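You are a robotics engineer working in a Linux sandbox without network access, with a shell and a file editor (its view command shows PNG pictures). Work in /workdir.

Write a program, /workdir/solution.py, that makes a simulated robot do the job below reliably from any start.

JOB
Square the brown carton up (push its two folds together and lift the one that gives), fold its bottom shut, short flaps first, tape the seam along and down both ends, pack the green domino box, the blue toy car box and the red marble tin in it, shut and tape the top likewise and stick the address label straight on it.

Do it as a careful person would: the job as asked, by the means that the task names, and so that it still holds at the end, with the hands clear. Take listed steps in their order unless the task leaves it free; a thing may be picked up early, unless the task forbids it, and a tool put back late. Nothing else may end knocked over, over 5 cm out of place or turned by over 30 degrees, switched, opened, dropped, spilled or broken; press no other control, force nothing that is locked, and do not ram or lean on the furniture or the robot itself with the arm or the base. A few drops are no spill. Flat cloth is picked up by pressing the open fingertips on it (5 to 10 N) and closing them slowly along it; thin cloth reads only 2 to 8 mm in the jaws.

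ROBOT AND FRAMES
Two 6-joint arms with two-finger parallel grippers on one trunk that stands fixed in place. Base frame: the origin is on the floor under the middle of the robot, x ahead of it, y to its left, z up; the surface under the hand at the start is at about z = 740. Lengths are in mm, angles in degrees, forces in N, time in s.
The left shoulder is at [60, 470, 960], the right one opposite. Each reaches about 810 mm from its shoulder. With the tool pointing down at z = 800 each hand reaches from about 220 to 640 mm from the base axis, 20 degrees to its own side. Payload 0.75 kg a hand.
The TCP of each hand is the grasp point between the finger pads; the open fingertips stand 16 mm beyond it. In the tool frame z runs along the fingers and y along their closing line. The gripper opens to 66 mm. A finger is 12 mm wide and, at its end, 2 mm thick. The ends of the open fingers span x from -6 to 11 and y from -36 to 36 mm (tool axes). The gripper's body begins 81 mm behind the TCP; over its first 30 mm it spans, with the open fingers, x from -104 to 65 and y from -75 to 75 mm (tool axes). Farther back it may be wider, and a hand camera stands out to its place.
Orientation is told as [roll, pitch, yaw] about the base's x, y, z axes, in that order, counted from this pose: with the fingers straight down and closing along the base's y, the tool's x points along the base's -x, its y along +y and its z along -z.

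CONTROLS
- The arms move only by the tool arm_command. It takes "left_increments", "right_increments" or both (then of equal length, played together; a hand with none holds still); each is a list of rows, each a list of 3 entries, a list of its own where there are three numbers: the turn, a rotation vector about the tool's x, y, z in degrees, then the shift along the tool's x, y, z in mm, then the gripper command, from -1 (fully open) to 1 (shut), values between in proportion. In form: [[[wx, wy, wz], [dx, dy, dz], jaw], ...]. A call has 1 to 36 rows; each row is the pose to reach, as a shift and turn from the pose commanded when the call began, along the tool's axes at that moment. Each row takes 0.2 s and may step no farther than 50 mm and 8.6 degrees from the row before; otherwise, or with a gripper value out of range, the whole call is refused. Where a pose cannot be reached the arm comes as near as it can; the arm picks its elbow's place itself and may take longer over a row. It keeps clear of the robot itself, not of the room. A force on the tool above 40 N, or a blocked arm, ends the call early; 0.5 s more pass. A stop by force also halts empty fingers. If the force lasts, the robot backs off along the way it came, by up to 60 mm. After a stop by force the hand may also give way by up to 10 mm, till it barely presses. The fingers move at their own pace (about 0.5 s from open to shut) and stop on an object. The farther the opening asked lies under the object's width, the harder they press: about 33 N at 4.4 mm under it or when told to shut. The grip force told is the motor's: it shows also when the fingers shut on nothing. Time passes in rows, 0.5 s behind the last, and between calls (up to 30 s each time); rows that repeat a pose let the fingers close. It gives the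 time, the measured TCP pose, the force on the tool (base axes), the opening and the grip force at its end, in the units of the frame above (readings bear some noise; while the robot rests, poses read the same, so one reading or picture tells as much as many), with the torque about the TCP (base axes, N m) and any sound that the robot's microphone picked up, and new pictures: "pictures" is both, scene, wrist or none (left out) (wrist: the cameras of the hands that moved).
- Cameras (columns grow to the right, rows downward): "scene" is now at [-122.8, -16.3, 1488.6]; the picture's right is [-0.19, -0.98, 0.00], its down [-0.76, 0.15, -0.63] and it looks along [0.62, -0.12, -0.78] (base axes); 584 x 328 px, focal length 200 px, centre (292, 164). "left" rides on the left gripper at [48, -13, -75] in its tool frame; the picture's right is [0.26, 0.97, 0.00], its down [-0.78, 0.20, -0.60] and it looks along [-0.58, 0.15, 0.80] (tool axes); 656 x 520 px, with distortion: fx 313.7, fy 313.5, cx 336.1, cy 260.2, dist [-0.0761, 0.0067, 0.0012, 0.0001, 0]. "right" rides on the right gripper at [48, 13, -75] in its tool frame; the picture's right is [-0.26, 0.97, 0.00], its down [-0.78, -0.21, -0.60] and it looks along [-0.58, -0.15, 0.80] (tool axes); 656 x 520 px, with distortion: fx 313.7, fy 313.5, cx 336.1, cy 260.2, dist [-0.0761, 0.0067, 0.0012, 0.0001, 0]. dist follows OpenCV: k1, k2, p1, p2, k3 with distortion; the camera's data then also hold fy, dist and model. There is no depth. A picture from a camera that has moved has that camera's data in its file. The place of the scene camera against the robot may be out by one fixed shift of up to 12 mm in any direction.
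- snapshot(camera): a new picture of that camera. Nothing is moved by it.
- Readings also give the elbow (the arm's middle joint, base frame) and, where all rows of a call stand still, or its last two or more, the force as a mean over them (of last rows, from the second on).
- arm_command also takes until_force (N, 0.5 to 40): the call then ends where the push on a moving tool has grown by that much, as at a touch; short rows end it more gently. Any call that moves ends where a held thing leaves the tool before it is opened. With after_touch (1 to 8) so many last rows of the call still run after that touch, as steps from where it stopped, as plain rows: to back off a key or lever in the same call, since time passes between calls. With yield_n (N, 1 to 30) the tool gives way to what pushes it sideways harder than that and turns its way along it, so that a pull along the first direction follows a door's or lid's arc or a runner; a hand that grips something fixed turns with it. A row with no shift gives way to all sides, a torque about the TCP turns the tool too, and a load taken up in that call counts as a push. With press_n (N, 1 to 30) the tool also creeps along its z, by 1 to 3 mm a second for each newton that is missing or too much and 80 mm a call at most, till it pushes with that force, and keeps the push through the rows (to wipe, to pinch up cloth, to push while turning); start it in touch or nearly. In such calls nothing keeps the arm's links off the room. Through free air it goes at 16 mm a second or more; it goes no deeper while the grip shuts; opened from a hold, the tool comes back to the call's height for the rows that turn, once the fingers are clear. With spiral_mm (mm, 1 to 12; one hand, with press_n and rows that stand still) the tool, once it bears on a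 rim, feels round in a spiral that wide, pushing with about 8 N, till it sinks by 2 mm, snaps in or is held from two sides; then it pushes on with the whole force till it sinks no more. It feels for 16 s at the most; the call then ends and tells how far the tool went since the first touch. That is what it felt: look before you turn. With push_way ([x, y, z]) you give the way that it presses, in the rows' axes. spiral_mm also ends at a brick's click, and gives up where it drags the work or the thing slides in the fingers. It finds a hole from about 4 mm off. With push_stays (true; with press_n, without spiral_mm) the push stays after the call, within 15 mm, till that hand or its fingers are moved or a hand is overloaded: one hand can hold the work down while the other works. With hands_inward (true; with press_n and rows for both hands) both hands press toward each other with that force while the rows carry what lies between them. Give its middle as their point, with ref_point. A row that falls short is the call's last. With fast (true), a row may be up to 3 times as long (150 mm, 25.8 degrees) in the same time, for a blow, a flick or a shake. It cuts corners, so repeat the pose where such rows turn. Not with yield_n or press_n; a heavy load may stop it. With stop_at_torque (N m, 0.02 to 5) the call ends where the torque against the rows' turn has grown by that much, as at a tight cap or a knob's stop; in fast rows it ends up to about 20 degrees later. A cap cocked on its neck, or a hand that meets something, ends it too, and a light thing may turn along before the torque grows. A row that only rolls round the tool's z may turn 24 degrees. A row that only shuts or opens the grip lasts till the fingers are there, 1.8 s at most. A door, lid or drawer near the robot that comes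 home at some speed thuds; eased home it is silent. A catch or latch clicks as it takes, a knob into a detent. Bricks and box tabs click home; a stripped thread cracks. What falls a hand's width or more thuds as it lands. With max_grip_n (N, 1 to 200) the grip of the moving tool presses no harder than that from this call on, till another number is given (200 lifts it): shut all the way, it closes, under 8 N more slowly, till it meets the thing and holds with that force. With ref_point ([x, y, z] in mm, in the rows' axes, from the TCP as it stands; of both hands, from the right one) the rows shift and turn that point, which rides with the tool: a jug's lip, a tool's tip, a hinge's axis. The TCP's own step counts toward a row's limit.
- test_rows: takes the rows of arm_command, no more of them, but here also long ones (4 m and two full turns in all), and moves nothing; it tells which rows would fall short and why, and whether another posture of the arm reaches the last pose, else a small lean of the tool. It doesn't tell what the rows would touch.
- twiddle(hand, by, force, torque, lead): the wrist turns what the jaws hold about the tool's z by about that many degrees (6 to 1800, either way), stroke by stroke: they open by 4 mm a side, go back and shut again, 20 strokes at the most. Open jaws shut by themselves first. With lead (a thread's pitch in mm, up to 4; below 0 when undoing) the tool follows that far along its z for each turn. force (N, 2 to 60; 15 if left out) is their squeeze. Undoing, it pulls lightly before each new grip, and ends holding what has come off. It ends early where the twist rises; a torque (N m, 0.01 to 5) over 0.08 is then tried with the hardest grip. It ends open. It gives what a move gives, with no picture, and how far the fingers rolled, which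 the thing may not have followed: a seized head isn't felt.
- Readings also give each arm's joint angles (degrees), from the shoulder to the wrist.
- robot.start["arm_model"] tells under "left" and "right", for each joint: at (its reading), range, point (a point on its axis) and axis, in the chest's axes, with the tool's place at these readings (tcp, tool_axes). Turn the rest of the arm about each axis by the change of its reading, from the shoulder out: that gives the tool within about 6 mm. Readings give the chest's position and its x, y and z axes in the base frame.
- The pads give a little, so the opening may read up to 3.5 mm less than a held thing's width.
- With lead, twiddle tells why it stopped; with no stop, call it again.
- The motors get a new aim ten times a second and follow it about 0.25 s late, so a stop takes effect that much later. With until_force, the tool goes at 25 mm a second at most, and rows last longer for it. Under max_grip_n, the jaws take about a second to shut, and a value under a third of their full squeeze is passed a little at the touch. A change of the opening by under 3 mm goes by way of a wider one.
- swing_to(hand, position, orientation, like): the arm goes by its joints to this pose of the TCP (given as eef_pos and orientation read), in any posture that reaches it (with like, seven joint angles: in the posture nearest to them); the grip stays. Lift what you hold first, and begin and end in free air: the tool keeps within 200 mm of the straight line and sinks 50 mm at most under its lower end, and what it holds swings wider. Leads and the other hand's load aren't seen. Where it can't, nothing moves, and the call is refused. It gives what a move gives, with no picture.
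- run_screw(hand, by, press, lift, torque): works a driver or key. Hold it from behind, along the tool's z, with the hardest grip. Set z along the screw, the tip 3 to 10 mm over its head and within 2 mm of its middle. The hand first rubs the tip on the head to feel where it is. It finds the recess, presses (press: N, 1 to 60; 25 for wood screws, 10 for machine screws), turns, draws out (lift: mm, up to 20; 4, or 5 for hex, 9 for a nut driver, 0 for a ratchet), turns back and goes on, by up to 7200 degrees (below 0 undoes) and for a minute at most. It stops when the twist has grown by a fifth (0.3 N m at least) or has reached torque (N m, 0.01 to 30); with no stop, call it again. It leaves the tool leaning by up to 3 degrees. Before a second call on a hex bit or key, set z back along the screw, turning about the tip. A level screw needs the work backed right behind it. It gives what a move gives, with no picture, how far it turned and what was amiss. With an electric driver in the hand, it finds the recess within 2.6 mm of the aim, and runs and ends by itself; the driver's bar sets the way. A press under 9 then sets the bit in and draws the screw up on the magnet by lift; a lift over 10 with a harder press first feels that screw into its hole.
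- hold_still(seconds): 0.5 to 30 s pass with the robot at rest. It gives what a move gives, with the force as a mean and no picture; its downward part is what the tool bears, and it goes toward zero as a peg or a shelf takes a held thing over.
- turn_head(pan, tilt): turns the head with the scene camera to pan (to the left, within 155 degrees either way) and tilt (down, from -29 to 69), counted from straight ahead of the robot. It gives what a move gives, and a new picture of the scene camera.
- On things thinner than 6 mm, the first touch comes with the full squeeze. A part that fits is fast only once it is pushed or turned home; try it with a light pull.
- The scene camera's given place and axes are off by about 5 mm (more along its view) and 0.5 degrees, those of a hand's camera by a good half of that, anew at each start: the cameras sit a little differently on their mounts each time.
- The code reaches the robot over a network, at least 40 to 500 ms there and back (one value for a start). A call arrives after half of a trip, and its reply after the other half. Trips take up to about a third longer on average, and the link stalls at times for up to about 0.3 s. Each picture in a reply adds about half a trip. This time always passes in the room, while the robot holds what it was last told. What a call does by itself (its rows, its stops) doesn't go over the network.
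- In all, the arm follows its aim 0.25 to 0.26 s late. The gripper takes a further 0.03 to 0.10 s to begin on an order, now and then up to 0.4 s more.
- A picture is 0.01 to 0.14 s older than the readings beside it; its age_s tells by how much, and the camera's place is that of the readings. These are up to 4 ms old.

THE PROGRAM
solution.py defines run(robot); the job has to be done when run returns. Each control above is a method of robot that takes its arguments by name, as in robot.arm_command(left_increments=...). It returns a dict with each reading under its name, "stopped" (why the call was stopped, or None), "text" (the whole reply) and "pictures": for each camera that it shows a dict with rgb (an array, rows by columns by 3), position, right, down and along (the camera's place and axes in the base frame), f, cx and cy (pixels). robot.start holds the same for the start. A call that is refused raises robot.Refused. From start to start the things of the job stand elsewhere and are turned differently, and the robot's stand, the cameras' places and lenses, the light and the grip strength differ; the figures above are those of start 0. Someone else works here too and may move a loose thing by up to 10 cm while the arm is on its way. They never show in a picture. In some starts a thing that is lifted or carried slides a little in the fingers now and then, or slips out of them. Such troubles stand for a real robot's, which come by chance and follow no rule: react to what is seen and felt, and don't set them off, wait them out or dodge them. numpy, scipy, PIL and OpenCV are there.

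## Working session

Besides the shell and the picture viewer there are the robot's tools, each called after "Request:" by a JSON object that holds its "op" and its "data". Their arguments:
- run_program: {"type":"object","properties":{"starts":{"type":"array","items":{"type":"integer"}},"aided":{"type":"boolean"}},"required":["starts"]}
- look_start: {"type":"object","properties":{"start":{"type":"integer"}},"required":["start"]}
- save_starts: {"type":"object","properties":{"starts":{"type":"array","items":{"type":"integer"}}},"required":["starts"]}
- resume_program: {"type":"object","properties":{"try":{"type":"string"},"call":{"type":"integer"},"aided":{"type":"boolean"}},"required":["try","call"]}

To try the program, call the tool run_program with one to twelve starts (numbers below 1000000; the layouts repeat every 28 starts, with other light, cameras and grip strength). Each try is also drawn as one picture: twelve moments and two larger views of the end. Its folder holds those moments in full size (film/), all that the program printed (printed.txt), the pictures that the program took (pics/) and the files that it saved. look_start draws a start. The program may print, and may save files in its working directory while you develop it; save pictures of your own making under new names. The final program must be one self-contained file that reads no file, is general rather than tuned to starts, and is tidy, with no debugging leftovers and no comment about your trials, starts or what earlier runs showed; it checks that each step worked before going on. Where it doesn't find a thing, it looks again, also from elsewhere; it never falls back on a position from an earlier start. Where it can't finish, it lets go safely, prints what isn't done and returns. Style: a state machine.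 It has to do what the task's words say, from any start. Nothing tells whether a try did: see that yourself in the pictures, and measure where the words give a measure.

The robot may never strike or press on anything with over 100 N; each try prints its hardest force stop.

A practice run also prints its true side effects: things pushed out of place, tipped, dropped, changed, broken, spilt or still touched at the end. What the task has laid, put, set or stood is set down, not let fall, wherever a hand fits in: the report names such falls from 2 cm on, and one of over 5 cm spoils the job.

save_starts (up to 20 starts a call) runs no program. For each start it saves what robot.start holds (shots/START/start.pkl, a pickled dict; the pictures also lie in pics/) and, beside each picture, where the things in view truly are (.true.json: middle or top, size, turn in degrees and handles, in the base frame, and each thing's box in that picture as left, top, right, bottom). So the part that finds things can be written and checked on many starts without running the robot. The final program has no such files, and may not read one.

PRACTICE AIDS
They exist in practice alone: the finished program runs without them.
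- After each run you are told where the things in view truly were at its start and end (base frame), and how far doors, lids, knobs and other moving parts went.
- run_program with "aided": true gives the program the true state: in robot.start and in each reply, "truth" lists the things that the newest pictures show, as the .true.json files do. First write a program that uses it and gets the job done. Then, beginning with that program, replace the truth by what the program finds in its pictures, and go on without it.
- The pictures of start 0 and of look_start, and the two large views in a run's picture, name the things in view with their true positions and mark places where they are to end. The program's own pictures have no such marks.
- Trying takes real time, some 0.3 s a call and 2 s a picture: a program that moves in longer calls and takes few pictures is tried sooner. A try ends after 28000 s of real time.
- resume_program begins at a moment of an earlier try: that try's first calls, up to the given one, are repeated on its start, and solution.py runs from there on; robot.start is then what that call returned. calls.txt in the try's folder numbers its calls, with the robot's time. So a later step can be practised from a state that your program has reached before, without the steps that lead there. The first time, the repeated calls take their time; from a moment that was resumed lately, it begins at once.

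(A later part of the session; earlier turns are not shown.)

```bash
cd /workdir && tools/log 076; grep -h -o "right_grip_force[^,]*" runs/070_start7/calls.txt | head -3; head -c 600 runs/070_start7/calls.txt
```

```text
02:26:06
-- 076_start25
resumed, off by [0.3 0.2 -0.3 -0.6 -0.5 1.2] [0.9 0.9 -0.1 5.3 -0.5 -4.5]
#173 t397 cfg -28 7 36 tips [-32. -13. 6.] gap 22.2 grip 23 11.8 11.7 11.7
#188 t423 cfg -28 13 36 tips [-24. -14. 15.] gap 22.1 grip 23.3 16.4 16.2 16.9
#203 t449 cfg -28 19 36 tips [-26. -14. 17.] gap 21.8 grip 22.5 17.7 17.2 16.5
#217 t474 cfg -28 25 36 tips [-27. -13. 24.] gap 21.6 grip 23.3 21.6 22.3 22.2
#232 t501 cfg -23 7 36 tips [-37. -13. 5.] gap 21.7 grip 23.2 11.5 11.1 11.0
#247 t527 cfg -23 14 36 tips [-33. -13. 12.] gap 21.9 grip 23.1 14.5 14.6 14.9
#261 t552 cfg -28 4 36 tips [-29. -13. 6.] gap 21.7 grip 23.1 12 11.9 11.0
#273 t575 cfg -26 7 24 tips [-25. -4. 46.] gap 0.3 grip 17.7 1.2 1.1 1.1
#281 t587 ! tape:2045 grip>run stopped in row 1 (right hand): the force on the tool passed its limit at 40 N
tape: stopped in row 1 (right hand): the force on the tool passed its limit at 40 N
#281 t587 == recover [402 -59] -41 [2 95 95 90 90] | [350 -118 876] -42 bb=90 bt=-3 fb=90 ft=3 lb=90 lw=88 rb=92
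#293 t610 confirm carton q0.77 s0.91 d [-2 13 0] [0 0 1] [3 95 95 90 90]
#293 t610 confirm carton q0.80 s0.88 d [-2 13 0] [0 0 0] [3 95 95 39 57]
#293 t610 == hold_shut [409 -48] -41 [3 95 95 39 57] | [350 -116 876] -41 bb=54 bt=-1 fb=53 ft=2 lb=89 lw=88 rb=92
#295 t619 confirm tape gun q0.87 s0.64 d [19 -7 0] [0 0 1] err [-3 -5 0]
#305 t645 confirm carton q0.90 s0.74 d [-1 -9 0] [0 0 0] [4 95 95 90 90]
#305 t645 == fetch_gun [403 -54] -41 [4 95 95 90 90] | [346 -120 876] -41 bb=90 bt=-3 fb=90 ft=5 lb=91 lw=88 rb=92
#326 t686 cfg -28 7 36 tips [-26. -14. 6.] gap 21.7 grip 22.4 12.3 12.3 12.2
#339 t708 cfg -28 13 36 tips [-26. -14. 13.] gap 22 grip 22.8 15.6 15.8 15.8
#353 t732 cfg -28 19 36 tips [-25. -13. 18.] gap 21.9 grip 23 19.1 19.1 18.6
#365 t754 cfg -28 25 36 tips [-26. -13. 24.] gap 21.8 grip 23 21.9 22.2 21.8
#378 t776 cfg -23 7 36 tips [-35. -13. 9.] gap 21.6 grip 23.1 13.5 12.6 12.6
#389 t796 cfg -23 14 36 tips [-26. -14. 36.] gap 21.8 grip 23.1 20.8 21.2 20.3
#392 t802 ! tape:2053 let_go>grip right hand out of reach, approached as far as the arm can: row 1 (row 1: the arm can't take that pose from this posture; short by 0 mm a
#404 t822 cfg -28 4 36 tips [-23. -13. 7.] gap 21.9 grip 23.1 9.9 9.9 10.0
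#419 t849 cfg -26 7 24 tips [-24. -14. 6.] gap 22 grip 23.5 22 23.5 23.5
#434 t875 cfg -26 14 24 tips [-25. -13. 7.] gap 21.7 grip 22.7 21.9 22.1 21.8
#447 t895 ! tape:2048 rise>glide stopped in row 5 (right hand): the force on the tool passed its limit at 40 N
tape: stopped in row 5 (right hand): the force on the tool passed its limit at 40 N
#447 t895 == recover [403 -54] -41 [4 95 95 90 90] | [345 -118 876] -41 bb=90 bt=-1 fb=90 ft=3 lb=90 lw=88 rb=92
#464 t928 == hold_shut [406 -49] -41 [3 95 95 39 57] | [345 -115 876] -42 bb=54 fb=53 ft=2 lb=90 lw=88 rb=92
#476 t960 confirm carton q0.91 s0.69 d [-2 -10 0] [0 0 -1] [6 95 95 90 90]
#476 t960 == fetch_gun [398 -55] -42 [6 95 95 90 90] | [339 -120 876] -42 bb=90 bt=-3 fb=90 ft=6 lb=92 lw=88 rb=92
#500 t1006 cfg -28 7 36 tips [-26. -12. 6.] gap 22.1 grip 23.3 11.5 11.9 11.3
#511 t1026 cfg -28 13 36 tips [-26. -13. 12.] gap 21.9 grip 23.5 14.8 14.8 14.9
#524 t1049 cfg -28 19 36 tips [-25. -13. 17.] gap 21.6 grip 22.5 18 17.9 18.1
#535 t1069 cfg -28 25 36 tips [-26. -12. 24.] gap 21.8 grip 22.7 21.4 21.8 21.4
#548 t1092 cfg -23 7 36 tips [-26. -12. 33.] gap 21.7 grip 23.4 17.4 18.4 18.4
#551 t1097 ! tape:2053 let_go>grip right hand out of reach, approached as far as the arm can: row 1 (row 1: the arm can't take that pose from this posture; short by 0 mm 
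#563 t1117 cfg -23 14 36 tips [-22. -13. 14.] gap 21.9 grip 22.5 12.7 13.6 12.8
#578 t1143 cfg -28 4 36 tips [-24. -12. 6.] gap 22 grip 22.7 9.4 9.1 9.3
#593 t1169 cfg -26 7 24 tips [-27. -12. 5.] gap 21.9 grip 22.9 20.1 21.3 20.1
#606 t1190 ! tape:2048 rise>glide stopped in row 5 (right hand): the arm was blocked
tape: stopped in row 5 (right hand): the arm was blocked
#606 t1190 == recover [398 -55] -42 [6 95 95 90 90] | [340 -119 876] -42 bb=89 bt=-1 fb=90 ft=4 lb=90 lw=88 rb=92
#624 t1223 == hold_shut [401 -50] -42 [3 95 95 38 56] | [340 -116 876] -42 bb=54 fb=53 ft=2 lb=90 lw=88 rb=92
#636 t1256 == fetch_gun [395 -55] -42 [6 95 95 90 90] | [336 -120 876] -42 bb=90 bt=-3 fb=90 ft=6 lb=91 lw=88 rb=92
#659 t1300 cfg -28 7 36 tips [-25. -12. 7.] gap 22 grip 22.9 11.8 12.4 11.7
#672 t1323 cfg -28 13 36 tips [-25. -13. 14.] gap 21.9 grip 22.5 15.2 15 15.3
#684 t1345 cfg -28 19 36 tips [-25. -13. 19.] gap 21.8 grip 23.3 18.4 18.5 19.3
#697 t1368 cfg -28 25 36 tips [-27. -12. 25.] gap 21.7 grip 22.8 20.4 21.3 21.3
#708 t1389 cfg -23 7 36 tips [-27. -13. 32.] gap 21.8 grip 23.4 17.8 17.4 17.6
#711 t1394 ! tape:2053 let_go>grip right hand out of reach, approached as far as the arm can: row 1 (row 1: the arm can't take that pose from this posture; short by 0 mm 
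#721 t1409 ! tape:2048 rise>glide stopped in row 5 (right hand): the arm was blocked
tape: stopped in row 5 (right hand): the arm was blocked
#721 t1409 == recover [395 -55] -42 [6 95 95 90 90] | [335 -118 876] -42 bb=90 bt=-1 fb=90 ft=3 lb=90 lw=88 rb=92
#721 t1409 end
1 2.8 s arm_command
2 3.9 s swing_to
3 6.8 s arm_command
4 7.9 s swing_to
5 8.2 s snapshot
6 12.1 s arm_command
7 12.4 s snapshot
8 16.1 s arm_command
9 16.5 s snapshot
10 20.8 s arm_command
11 21.2 s snapshot
12 26.5 s arm_command
13 26.8 s snapshot
14 31.0 s arm_command
15 31.3 s snapshot
16 38.0 s arm_command
17 38.3 s snapshot
18 42.8 s arm_command
19 43.2 s snapshot
20 49.8 s arm_command
21 50.1 s snapshot
22 54.9 s arm_command
23 55.2 s snapshot
24 60.9 s arm_command
25 64.6 s arm_command
26 65.0 s snapshot
27 68.6 s arm_command
28 69.0 s snapshot
29 73.3 s arm_command
30 73.6 s snapshot
```

```bash
cd /workdir && wc -l src/*.py && cat src/h_job.py
```

```text
  214 src/a_geo.py
  108 src/b_route.py
  298 src/c_rig.py
  100 src/d_cam.py
  151 src/e_calib.py
  196 src/f_things.py
  209 src/g_bench.py
  603 src/h_job.py
   36 src/y_run.py
 1915 total

# ---------------------------------------------------------------- the job

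ALL_LOOSE_THINGS = lattice((0, 1000), (-800, 800), (0, 825))

# How a thing goes into the carton: the hand's lean and its grip along the thing, the thing's place along the
# carton, and its sideways tilt on entering, landing and leaving. The tilt keeps the wide gripper between the flaps.
# All goes to the near end, so that the far flap can be folded right in.
Packing = namedtuple("Packing", "thing arm lean grip along entering landing leaving")


class Job(Bench):
    """The state machine. Each state acts, checks what came of it, and gives the next state."""

    def __init__(self, robot):
        super().__init__(robot)
        self.carton = Thing("carton", lying_carton, ["brown"], angles=[FLAT])
        self.gun = Thing("tape gun", tape_gun, ["red", "orange"], width=22,
                         unseen=np.vstack([drum(*ROLLER[:2], 13, 0, 58), lattice((-10,), (-40, 0), (5, 53))]))
        self.label = Thing("label", label, ["white"], yaws=range(-130, -45, 10),
                           unseen=lattice((-60, 60), (-27, 92), (0, 75)))
        dominoes = Thing("domino box", partial(cuboid, 140, 50, 36), ["green"], ["white"], width=49)
        car = Thing("toy car box", partial(cuboid, 110, 45, 40), ["blue"], ["white", "yellow"], width=44)
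        marbles = Thing("marble tin", tin, ["red", "white"], width=55)
        self.things = [self.carton, self.gun, dominoes, car, self.label, marbles]
        self.to_pack = [Packing(dominoes, self.left, 15, 18, -32, -25, -25, -31),
                        Packing(car, self.left, 20, 15, -12, 14, 3, 6),
                        Packing(marbles, self.right, -22, 0, -88, 24, 24, 27)]
        self.carton.yaws = self.label.yaws
        self.doubts = [20]                  # how far the carton's angles may be from what is expected
        self.crease = BOTTOM_UP
        self.folding_place = None           # where both hands reach the carton's ends from above
        self.work_place = None              # where they reach its long walls, and inside
        self.ends_down = False              # whether the upper short flaps have been folded right in
        self.taped = False                  # whether tape has been seen on the upper seam
        self.after_trouble = "calibrate"    # the state to go on from after recovering
        self.attempt = 0                    # how often the present step has been tried before

    # ------------------------------------------------------------ getting to know the cell

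    def calibrate(self):
        self.fences = [ALL_LOOSE_THINGS, instruction_card(NEAREST_EDGE)]
        self.park()
        views = [View(self.picture(), None, None)]
        for arm in self.arms:
            for q in CALIBRATION_VIEWS:
                self.travel(arm, q)
                views.append(View(self.picture(arm), arm, arm.q))
            self.park(arm)
        shared = adjust_bundle(self, views)
        for owner, arm in ((self, None), (self.left, self.left), (self.right, self.right)):
            cameras = [view.camera for view in views if view.arm is arm]
            owner.table_colour = table_colour(cameras)
            for camera in cameras:
                camera.table_colour = owner.table_colour
        level(self, [view.camera for view in views[1:]])
        if np.sum(shared[1:] < 15) > 4:
            raise Trouble("the cameras share too little to be calibrated")
        self.after_trouble = "survey"
        return "survey"

    def survey(self):
        scene = self.picture()
        for thing in self.things:
            self.find(thing, scene)
        edge = table_edge(scene)
        self.fences = [instruction_card(edge)]
        ahead = np.clip(edge + 100, 385, 425)
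        self.folding_place, self.work_place = place(ahead, -60, -90), place(ahead, -55, -35)
        self.after_trouble = "inspect"
        return "inspect"

    # ------------------------------------------------------------ watching the carton

    def inspect(self):
        """Look at the carton, and choose the step that it is ready for."""
        self.look_at_carton()
        if self.carton.shape is lying_carton:
            return "stand_up" if self.carton.angles[0] > 82 else "square" if self.carton.angles[0] > 8 else "loosen"
        near, far, right, left = self.carton.angles[1:]
        self.ends_down &= min(near, far) > 30
        if self.ends_down:
            self.carton.angles[1:3], self.doubts[1:3] = 95, (0, 0)
        shift, spin = self.carton.pose.gap(self.place)
        if shift > 28 or spin > 12:
            return "shift"
        if self.taped:
            return "turn_over" if self.crease == BOTTOM_UP else "stick_label"
        if self.crease == UPRIGHT and self.to_pack:
            return "pack"
        if self.ends_down and min(right, left) > 28:
            return "check_tape" if min(right, left) > 75 else "hold_shut"
        if self.crease == BOTTOM_UP:
            return "fold_sides" if self.ends_down else "fold_bottom_ends"
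        return "fold_sides" if self.ends_down and right > 28 else "fold_top"

    @property
    def place(self):
        return self.folding_place if self.crease == BOTTOM_UP and not self.ends_down else self.work_place

    def expect(self, pose, *angles):
        self.carton.pose, self.carton.angles = pose, V(*angles)

    def look_at_carton(self):
        """Measure the carton's pose and angles from both sides. Long flaps that were flat may have sprung up."""
        carton = self.carton
        for offset in (V(-80, 230, 330), V(-30, 180, 380), V(-140, 260, 300)):
            for arm in sorted(self.arms, key=lambda arm: norm(arm.tips - carton.middle)):
                self.point_camera(arm, carton.middle, offset * V(1, SIDE[arm.side], 1))
            cameras = [self.picture(arm) for arm in (self.left, self.right, None)]
            guesses = [(carton.angles, on_table(25, 12, *self.doubts))]
            if 90 in carton.angles[3:]:
                guesses = [(V(*carton.angles[:3], 90, 90), on_table(25, 12, 2, 0, 0, 0, 0)),
                           (np.minimum(carton.angles, (90, 95, 95, 48, 48)), on_table(25, 12, 2, 0, 0, 20, 20))][:2 - self.taped]
            if self.confirm_best(carton, cameras, guesses, coarsest=32):
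                return
            carton.yaws = carton.pose.yaw + np.arange(-80, 81, 10)
            self.find(carton)
        raise Trouble("the carton is not as expected")

    def approach(self, stages, jaw):
        """Bring hands to the first of the stages that they are to pass, and see that the carton has stayed put."""
        for arm in stages[0]:
            self.travel(arm, *(stage[arm] for stage in stages), jaw=jaw)
        self.settle(*stages[0])
        self.check_carton()

    def check_carton(self):
        if self.has_moved(self.carton, self.picture(), 16):
            raise Trouble("the carton has been moved")

    # ------------------------------------------------------------ squaring the carton

    def behind_fold(self, tube, angle, away=0, across=0):
        """The left hand against the fold that stays on the table, leaning clear of the rising wall."""
        lean, rise = np.interp(angle, (30, 60, 88), (14, 26, 50)), np.interp(angle, (25, 50), (-3, 6))
        tips = (-LENGTH / 2 - 6 * cosd(lean) - away, across, 11 * sind(lean) + rise)
        return within_reach("left", hand(tube, tips, slant(lean, 1, 0), (-1, 0, 0)))

    def on_fold(self, tube, angle, away=0, across=0, overlap=20):
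        """The open right hand at the fold that rises: the outer finger behind it, the inner one over the top wall."""
        lean = np.interp(angle, (0, 25, 90, 105, 135), (22, 18, 18, 8, 2))
        overlap = min(overlap, np.interp(angle, (0, 45, 80), (13, 16, 20)), 66 * sind(lean))
        top = 2 * CARD + WIDTH * sind(angle) + 1
        under = overlap * sind(min(lean, 90 - angle)) / cosd(min(lean, 90 - angle))
        outer = V(LENGTH / 2 + WIDTH * cosd(angle) + CARD * sind(angle) - under + away, across, top - overlap)
        return hand(tube, outer + 33 * V(-cosd(lean), 0, sind(lean)), slant(lean, -1, 0), (0, -1, 0))

    def lift_fold(self, start, last, overlap, most_force):
        """Push the two folds together and lift the one that gives. Gives the hands' poses as a function of the angle."""
        left, right, first, along = self.left, self.right, self.carton.pose, self.carton.pose.R[:, 0]
        holds = {left: self.behind_fold, right: partial(self.on_fold, overlap=overlap)}

        def slid(share, angle):
            """The tube slides along as it opens, so that the left hand has room to lean."""
            return first.shifted(share * WIDTH * (cosd(start) - cosd(min(angle, 88))), 0, 0)

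        spots = {arm: self.roomiest((0, 15, -15, 30, -30), lambda across: [{arm: holds[arm](first, start, 8, across)}],
                                    self.carton, enough=0) for arm in self.arms}
        slide = self.roomiest(sorted((0.15, 0.3, 0.45, 0.6, 0.75), reverse=not self.attempt),
                              lambda share: [{left: self.behind_fold(slid(share, 88), 88, 0, spots[left])}], self.carton)
        tube = partial(slid, slide * (start < 60))

        def hands(angle, away=0, rise=0):
            return {arm: holds[arm](tube(angle), angle, away, spots[arm]) + rise * UP for arm in self.arms}

        def squeeze(angle):
            force = min(np.interp(angle, (9, 18, 25, 32, 40, 55, 70, 80), (29, 22, 16, 12, 9, 6, 4, 3)), most_force)
            return {left: force * along - np.interp(angle, (25, 40), (7, 0)) * UP, right: -force * along}

        for arm in self.arms:
            self.travel(arm, *(stage[arm] for stage in (hands(start, 10, 70), hands(start), hands(last))), jaw=SHUT if arm is left else OPEN)
        self.move(hands(start, 10, 22))
        self.settle(left, right, within=1.5)
        self.check_carton()
        self.move(hands(start, 10), step=5)
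        self.settle(right, within=1)
        self.move(hands(start, -3), step=4)
        self.press(squeeze(start), rows=6)
        stops = [start] + [angle for angle in (9, 18, 25, 32, 40, 55, 70, 88) if start < angle <= last]
        for lower, upper in zip(stops, stops[1:]):
            self.move([hands((lower + upper) / 2), hands(upper)], step=7, spin=4, push=squeeze(upper))
        self.expect(tube(last), last)
        return hands

    def let_fold_down(self, hands, first, last):
        along = self.carton.pose.R[:, 0]
        self.move([hands(angle) for angle in np.linspace(first, last, 6)], step=10, push={self.left: 4 * along, self.right: -4 * along})
        self.move([hands(last, 10), hands(last, 10, 50)], step=10, push={arm: NO_PUSH for arm in self.arms})
        self.carton.angles[0] = last

    def loosen(self):
        """Open the flat tube a little, for good. It gives most easily to a fingertip right at the level of the crease."""
        hands = self.lift_fold(FLAT, 32, (7, 9.5, 5, 13, 7)[self.attempt], 20 + 4 * self.attempt)
        self.let_fold_down(hands, 32, 12)
        return "inspect"

    def square(self):
        """Raise the fold, and bend the tube on so far that it springs back to square."""
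        left, right, start, along = self.left, self.right, self.carton.angles[0], self.carton.pose.R[:, 0]

        def bend(first, last, push):
            self.move({right: [hands(angle)[right] for angle in np.linspace(first, last, 7)[1:]]}, step=9, push={right: push})

        hands = self.lift_fold(start, 88, 20, 20)
        if not self.confirm(self.carton, [self.picture()], on_table(15, 8, 15)) or self.carton.angles[0] < 74:
            self.let_fold_down(hands, 88, start)
            raise Trouble("the fold does not rise")
        self.press({left: NO_PUSH})
        self.bear_down(right, 13)
        self.move({left: [left.goal.shifted(0, 0, -20), left.goal.shifted(0, 0, -110) + 40 * UP]}, step=12)
        self.park(left)
        most = 137 + 3 * self.attempt
        for back in (92, 86):
            bend(90, 110, -along - 8 * UP)
            bend(110, most, -5 * UP)
            bend(most, back, -3 * UP)
        self.move({right: [hands(86, 6, 15)[right], hands(86, 30, 70)[right]]}, step=10, push={right: NO_PUSH})
        self.carton.angles[0] = 86
        return "inspect"

    # ------------------------------------------------------------ turning the carton between both hands

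    def carry(self, hands, way):
        """Squeeze the carton between the hands, take it along a way of frames and tilts, and let go."""
        left, right = self.arms
        stages = [hands(*stop) for stop in way]

        def beside(stop, away, rise):
            return {arm: within_reach(arm.side, pose + rise * UP) for arm, pose in hands(*stop, away).items()}

        def squeeze(stage):
            inward = 8 * unit(stage[right].p - stage[left].p)
            return {left: inward, right: -inward}

        self.approach([beside(way[0], 28, 20)] + stages, jaw_for(42))
        self.move([beside(way[0], 12, 0), stages[0]], step=6)
        self.press(squeeze(stages[0]))
        if norm(right.pose.p - left.pose.p) < norm(stages[0][right].p - stages[0][left].p) - 12:
            raise Trouble("the carton is not between the hands")
        self.move(stages[1], step=7, spin=4)
        self.move(stages[2:-1], spin=5, push=squeeze(stages[-1]))
        self.move(stages[-1], step=5)
        self.press({left: NO_PUSH, right: NO_PUSH})
        self.move([beside(way[-1], 14, 8), beside(way[-1], 34, 60)], step=10)

    def stand_up(self):
        """Tip the tube onto its top end, so that the bottom flaps point up."""
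        def hands(frame, tilt, away=0):
            return {arm: hand(frame, (end * (END + away + 6 * sind(tilt)), 0, 0), slant(90 - tilt, -end, 0), (0, 0, -1))
                    for arm, end in zip(self.arms, (-1, 1))}

        lying = self.carton.pose.shifted(0, -18, 88)
        standing = self.folding_place @ Pose((0, 0, 152), Rx(-90))
        tilt = self.roomiest((30, 38, 22, 14), lambda t: [hands(lying, t, 28), hands(lying, t)], self.carton)
        turning = [((lying + 110 * UP).blend(standing + 46 * UP, t), 0) for t in np.linspace(0.2, 1, 5)]
        self.carry(hands, [(lying, tilt), (lying + 80 * UP, 0)] + turning + [(standing + 15 * UP, 0), (standing, 0)])
        self.carton.shape, self.doubts = partial(standing_carton, BOTTOM_UP), [5, 15, 15, 15, 15]
        self.expect(self.folding_place, 0, 0, 0, 0, 0)
        return "inspect"

    def turn_over(self):
        """Roll the carton over between the hands, onto its taped bottom."""
        def hands(frame, tilt, away=0):
            return {arm: hand(frame @ Pose((0, 0, 0), Ry(twist)), (0, side * (FLANK + away + 6 * sind(abs(tilt))), 0),
                              slant(90 - tilt, 0, -side), UP) for arm, side, twist in zip(self.arms, (1, -1), (-15, 15))}
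< truncated lines 278-333 >
... * (CARD / 2 + away + half * max(cosd(angle + lean), 0)), np.interp(angle, (45, 90), (56, 50)))
        return within_reach(arm.side, hand(self.carton.pose, self.carton.pose.local(tips), slant(lean, 0, -side), x))

    def fold_long(self, arms, along):
        """Fold long flaps down with shut fingers, and keep them pressed."""
        flaps = {arm: 4 if arm is self.left else 3 for arm in arms}
        starts = {arm: min(self.carton.angles[flap], 45) for arm, flap in flaps.items()}
        outside = [{arm: within_reach(arm.side, self.behind_long_flap(arm, along, start, 25 + start / 2) + rise * max(40 - start, 0))
                    for arm, start in starts.items()} for rise in (UP, 0 * UP)]
        arcs = [{arm: self.behind_long_flap(arm, along, start + t * (92 - start)) for arm, start in starts.items()}
                for t in np.linspace(0, 1, 11)]
        self.approach(outside + arcs, SHUT)
        self.doubts[3:] = 25, 25
        self.move(outside[1:] + arcs, step=10)
        self.press({arm: -14 * UP for arm in arms})
        self.carton.angles[list(flaps.values())] = 90
        if max(self.carton.pose.local(arm.tips)[2] for arm in arms) > self.crease + 16:
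            raise Trouble("a long flap does not go down")

    def release_long(self, along):
        arcs = [{arm: self.behind_long_flap(arm, along, angle, away) for arm in self.arms}
                for angle, away in ((85, 4), (60, 4), (35, 6), (30, 50))]
        self.move(arcs[0], push={arm: NO_PUSH for arm in self.arms})
        self.move(arcs[1:], step=12)
        self.carton.angles[3:] = 44

    def fold_bottom_ends(self):
        ends = {self.left: -1, self.right: 1}
        arcs = [{arm: self.behind_short_flap(end, angle) for arm, end in ends.items()} for angle in range(0, 127, 9)]
        self.approach([{arm: self.behind_short_flap(end, 0, 20) for arm, end in ends.items()}] + arcs, OPEN)
        self.carton.angles[1:3] = 40
        self.move(arcs, step=10)
        self.pinch_ends(ends, self.work_place)
        return "inspect"

    def fold_sides(self):
        """Fold both long flaps at once, so that the light carton is not pushed away."""
        self.fold_long(self.arms, -30)
        self.release_long(-30)
        return "inspect"

    def fold_top(self):
        """The left hand holds the near flap down and steadies the carton, till a long flap lies over the short ones."""
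        left, right = self.arms

        def near(angle, away=0):
            flap = Pose((CARD / 2 - END, 65, self.crease - 4), Ry(angle))
            tips = flap.at(-CARD / 2 - away - 9 * abs(cosd(angle + 52)), 0, np.interp(angle, (30, 90), (52, 44)))
            return hand(self.carton.pose, tips, slant(52, 1, 0), (-1, 0, 0))

        arcs = [{left: near(min(angle, 104)), right: self.behind_short_flap(1, angle)} for angle in range(0, 127, 9)]
        self.approach([{left: near(0, 22), right: self.behind_short_flap(1, 0, 20)}] + arcs, OPEN)
        self.carton.angles[1:3], self.doubts[1:3] = 40, (15, 15)
        self.move(arcs[:11], step=10)
        self.move(arcs[11:], step=10, push={left: -5 * UP})
        self.pinch_ends({right: 1})
        self.grip({left: jaw_for(48)})
        self.carton.angles[1:3] = 95
        self.fold_long([right], -60)
        self.grip({left: OPEN})
        self.move({left: left.goal.shifted(0, 0, -85)}, step=12, push={left: NO_PUSH})
        self.fold_long([left], -60)
        self.release_long(-60)
        return "inspect"

    # ------------------------------------------------------------ taping

    def hold_shut(self):
        """The right hand presses its long flap flat, and the left one takes both over, astride the seam."""
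        left, right = self.arms

        def astride(across, rise, lean):
            return hand(self.carton.pose, (-65, across, self.crease + rise), slant(lean, 1, 0), (-1, 0, 0))

        self.locate(self.gun, right)
        self.fold_long([right], 30)
        self.travel(left, astride(16, 100, 25), astride(0, 0, 34), jaw=OPEN)
        self.settle(left)
        self.move({left: [astride(16, 45, 30), astride(0, 4, 34)]}, step=8, push={left: -8 * UP})
        self.press({left: -22 * UP}, rows=4)
        self.move({right: right.goal.shifted(0, 0, -70)}, step=12, push={right: NO_PUSH})
        self.carton.angles[3:] = 90
        from_above = self.view(right, self.carton.pose.at(30, 0, self.crease), 220 * UP)
        if not self.confirm(self.carton, [from_above], on_table(12, 6, 2, 0, 0, 0, 0)):
            raise Trouble("the carton's top is not clear to see")
        if self.carton.pose.local(left.tips)[2] > self.crease + 16:
            raise Trouble("the flaps are not held down")
        return "fetch_gun"

    def fetch_gun(self):
        self.pick_up(self.right, self.gun, [hand(ORIGIN, (-28, -17, 7), slant(36, 1, 0), (1, 0, 0))], 44, GUN_WEIGHT)
        return "tape"

    def tape(self):
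        """Roll tape up the far wall, along the seam and down the near wall, and cut it by pitching the gun."""
        left, right, carton = self.left, self.right, self.carton.pose
        top, wall = self.crease + CARD / 2, END + ROLLER_RADIUS
        foot = top - TAPE_TAIL

        def tool(along, height, pitch):
            skew = Rz(-self.carton.angles[0] * (abs(along) > END))
            return carton @ Pose((along, 0, height), skew @ Ry(pitch) @ Rx(90)) @ Pose(-ROLLER) @ right.hold.inv()

        def roll(along, height, pitch, push_along, push_up, **options):
            """Take the roller there while it pushes. Gives where it has got to."""
            push = carton.R @ V(push_along, 0, push_up + GUN_WEIGHT)
            brace = carton.R @ V(-0.7 * push_along * (abs(along) > END), 0, left.push[2])
            self.move({right: tool(along, height, pitch), left: left.goal}, push={right: push, left: brace}, **{"step": 6, "spin": 4, **options})
            return carton.local(self.gun.pose.at(ROLLER))[::2]

        way = ((wall, top + 40, 90), (wall + 20, top, 120), (0, top, 90), (-wall, top, 38), (-wall, foot, 28))
        self.travel(right, *(tool(*stop) for stop in way))
        self.check_hold(right, left, None)
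        steep = self.roomiest((135, 130, 125, 120), lambda pitch: [{right: tool(wall + 20, foot, pitch)}, {right: tool(wall, top + 25, pitch)}],
                              self.carton, enough=10)
        self.move({right: tool(wall + 24, top + 25, steep)})
        for force in (9, 12, 15):
            roll(wall + 14, foot, steep, 0, 0, step=20)
            self.settle(right, within=1.5)
            self.sounds.clear()
            roll(wall, foot, steep, 0, 0)
            far, _ = roll(wall, foot, steep, -force, 0, hold=2)
            started = "rip" in self.sounds
            roll(far, top - 5, steep, -force, 3)
            if started and "snap" not in self.sounds:
                break
            roll(wall + 14, top - 5, steep, 0, 0)
        else:
            raise Trouble("the tape does not take")
        for extra in (2, 7, 12, 17):
            if roll(far - 3, top + ROLLER_RADIUS + extra, steep, -6, 3)[1] > top + ROLLER_RADIUS - 4:
                break
        roll(END - 14, top + ROLLER_RADIUS + 1, 120, -3, -7)
        _, height = roll(80, top + ROLLER_RADIUS, 100, -3, -10)
        roll(28, height, 95, -3, -10)
        self.hold_aside()
        roll(-50, height, 85, -3, -10)
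        roll(10 - END, height, 60, -3, -10)
        for extra in (2, 7, 12, 17):
            if roll(-wall - extra, height - 3, 38, -3, -8)[0] < 4 - wall:
                break
        roll(-wall - 1, top - 14, 26, 5, -3)
        near, _ = roll(-wall, top - 24, 28, 9, 0)
        roll(near, foot + 2, 32, 9, 0, hold=1)
        roll(near, foot, 40, 7, 0, spin=3)
        roll(near, foot - 4, 58, 7, 0, spin=2)
        roll(-wall - 24, foot, 55, 0, 0)
        self.move({right: tool(-wall - 34, top + 60, 55)})
        self.press({left: NO_PUSH}, rows=2)
        self.move({left: left.goal.shifted(0, 0, -80)})
        self.put_back(right)
        return "inspect"

    def hold_aside(self):
        """Move the left hand out of the gun's way, and let it hold the carton from beside the tape."""
        left = self.left
        beside = hand(self.carton.pose, (-30, 69, self.crease + 4), slant(42, cosd(50), -sind(50)), (-cosd(50), sind(50), 0))
        self.press({left: NO_PUSH}, rows=2)
        self.move({left: left.goal + 25 * UP}, jaws={left: [SHUT]})
        self.move({left: [beside + 23 * UP, beside]})
        self.press({left: -22 * UP})

    def check_tape(self):
        """Tape has to show on the seam and down both walls."""
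        carton, top = self.carton.pose, self.crease + CARD / 2
        shares = []
        for end in (-1, 1):
            eye = carton.R @ V(90 * end, -70, 160)
            camera = self.view(self.right, carton.at(end * END, 0, top - 10), eye)
            shares += [camera.share("orange", carton.at(lattice(xs, np.linspace(-12, 12, 7), zs)))[0]
                       for xs, zs in (([end * END], top - np.linspace(8, 32, 7)), (end * np.linspace(20, 110, 16), [top]))]
        if min(shares) < 0.5:
            return "hold_shut"
        self.taped, self.carton.angles[3:] = True, 90
        return "turn_over" if self.crease == BOTTOM_UP else "stick_label"

    # ------------------------------------------------------------ packing

    def pack(self):
        thing, arm, lean, grip, along, entering, landing, leaving = self.to_pack[0]
        size = np.ptp(thing.points, axis=0)
        grasps = [hand(Pose((0, 0, size[2]), Rz(yaw)), (grip, 0, -16), slant(lean, 1, 0), (-1, 0, 0)) for yaw in (0, 180)]
        self.pick_up(arm, thing, grasps, 66, 1.5, range(0, 180, 20) if thing.shape is tin else SKEWS)
        carton, across = self.carton.pose, (0, 4, -4, 7)[self.attempt % 4]

        def lowered(height):
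            """The tool when the thing is that far above the carton's floor. It passes the flaps' edges nearer the middle."""
            tilt = np.interp(height, (8, 55, 125, 175), (landing, entering, entering, entering / 2))
            middle = np.interp(height, (125, 175), (along, 0.75 * along))
            tool = Pose((0, 0, 0), Rx(tilt) @ axes(slant(lean, 1, 0), x=V(-1, 0, 0)))
            load = tool.at(arm.load)
            tool += V(middle - load[:, 0].mean(), across - tool.at(0, 0, -86)[1], 2 * CARD + height - load[:, 2].min())
            return within_reach(arm.side, carton @ tool, 592)

        self.travel(arm, lowered(215), lowered(150), lowered(0))
        self.check_hold(arm, arm)
        self.settle(arm)
        self.check_carton()
        self.move({arm: [lowered(175), lowered(140)]}, step=15)
        self.settle(arm)
        heights = [110, 85, 60, 35, 10]
        for i, height in enumerate(heights):
            self.move({arm: lowered(height)}, step=10)
            if arm.pose.p[2] - arm.goal.p[2] > 13:
                self.move({arm: [lowered(h) for h in heights[i::-1] + [125, 175, 215]]}, step=15)
                raise Trouble("something is in the way of the %s" % thing.name)
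        self.move({arm: lowered(-1)}, step=4, push={arm: NO_PUSH})
        aside = arm.goal.turned((leaving - landing) * carton.R[:, 0], arm.goal.at(0, 0, -86))
        way_out = [aside, aside.shifted(0, 0, -18)] + [lowered(h) for h in (55, 125, 175, 200)]
        self.let_go(arm)
        self.move({arm: way_out}, step=12)
        return "check_packed"

    def check_packed(self):
        """The thing's colour has to show inside the carton."""
        thing, arm = self.to_pack[0][:2]
        camera = self.view(arm, self.carton.pose.at(-20, 0, 40), 300 * UP)
        inside = self.carton.pose.at(lattice(range(-116, 117, 3), range(-81, 82, 3), (45,)))
        if camera.share(thing.colours[0], inside)[0] > 0.003:
            self.things.remove(thing)
            self.to_pack.pop(0)
        else:
            thing.pose = None
        return "inspect"

    # ------------------------------------------------------------ the label

    def stick_label(self):
        """Pinch the label's free edge, peel it off, lay its other edge on the carton and press it on."""
        left, right, sticker = self.left, self.right, self.label

        def pinch(frame, twist, back=0):
            tool = Pose((0, -36, 72), Rx(-25) @ Rz(twist) @ axes(V(0, 1, 0), x=V(1, 0, 0)))
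            return frame @ tool.shifted(0, 0, -16 - back)

        def presser(along, rise):
            return hand(top, (along, 0, rise), slant(20, -0.9, 0.44), (-1, 0, 0))

        top = self.carton.pose.shifted(0, -8, self.crease + CARD / 2)
        laid = top @ Pose((8, 0, 36 - 72), Rz(-90))
        self.locate(sticker, left)
        feeder = sticker.pose
        twist = self.roomiest((0, 10, -10, 18, -18, 26, -26, 34, -34),
                              lambda t: [{left: pinch(feeder, t, back)} for back in (45, 0)], sticker, enough=24)
        self.travel(left, pinch(feeder, twist, 45), pinch(feeder, twist), jaw=jaw_for(30))
        self.settle(left, within=1.5)
        self.move({left: pinch(feeder, twist)}, step=6)
        self.settle(left, within=1.5)
        self.grip({left: SHUT})
        self.move({left: pinch(feeder.shifted(0, 0, 15), twist)}, step=3)
        self.move({left: pinch(feeder.shifted(0, -15, 45), twist)}, step=5)
        self.move({left: pinch(feeder.shifted(0, -45, 120), twist)}, step=10)
        self.travel(left, pinch(laid + 75 * UP, twist), pinch(laid, twist))
        self.move({left: pinch(laid + 20 * UP, twist)}, step=10)
        self.settle(left, within=1.5)
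        self.move({left: pinch(laid, twist)}, step=4)
        self.travel(right, presser(32, 35), presser(32, 0), jaw=jaw_for(50))
        self.move({right: presser(32, 1)}, step=6)
        self.press({right: -8 * UP})
        self.move({left: left.goal + 5 * UP}, jaws={left: [jaw_for(12)]}, hold=2)
        self.move({left: pinch(laid + 5 * UP, twist, 30)}, step=4)
        self.move({left: left.goal.shifted(0, 0, -40) + 70 * UP})
        self.park(left)
        for along in (0, -34):
            self.move({right: [right.goal + 30 * UP, presser(along, 30)]}, push={right: NO_PUSH})
            self.move({right: presser(along, 1)}, step=6)
            self.press({right: -8 * UP})
        self.move({right: right.goal + 60 * UP}, push={right: NO_PUSH})
        return "check_label"

    def check_label(self):
        """The label has to lie on the carton, in line with its edges."""
        top = self.carton.pose.shifted(0, 0, self.crease + CARD / 2)
        camera = self.view(self.right, top.p, V(-20, -40, 220))
        stuck = Thing("label", partial(cuboid, *LABEL, 0.2), ["white"], yaws=top.yaw + np.arange(45, 136, 10))
        match = search(stuck, camera, level=top.p[2])
        if match.quality < 0.5 or np.abs(top.local(stuck.pose.p)).max() > FLANK:
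            return "inspect"
        if abs(wrap(stuck.pose.yaw - top.yaw, 90)) > 10:
            print("Not done: the label is on the carton, but not straight.")
        self.park()
        return "done"
```

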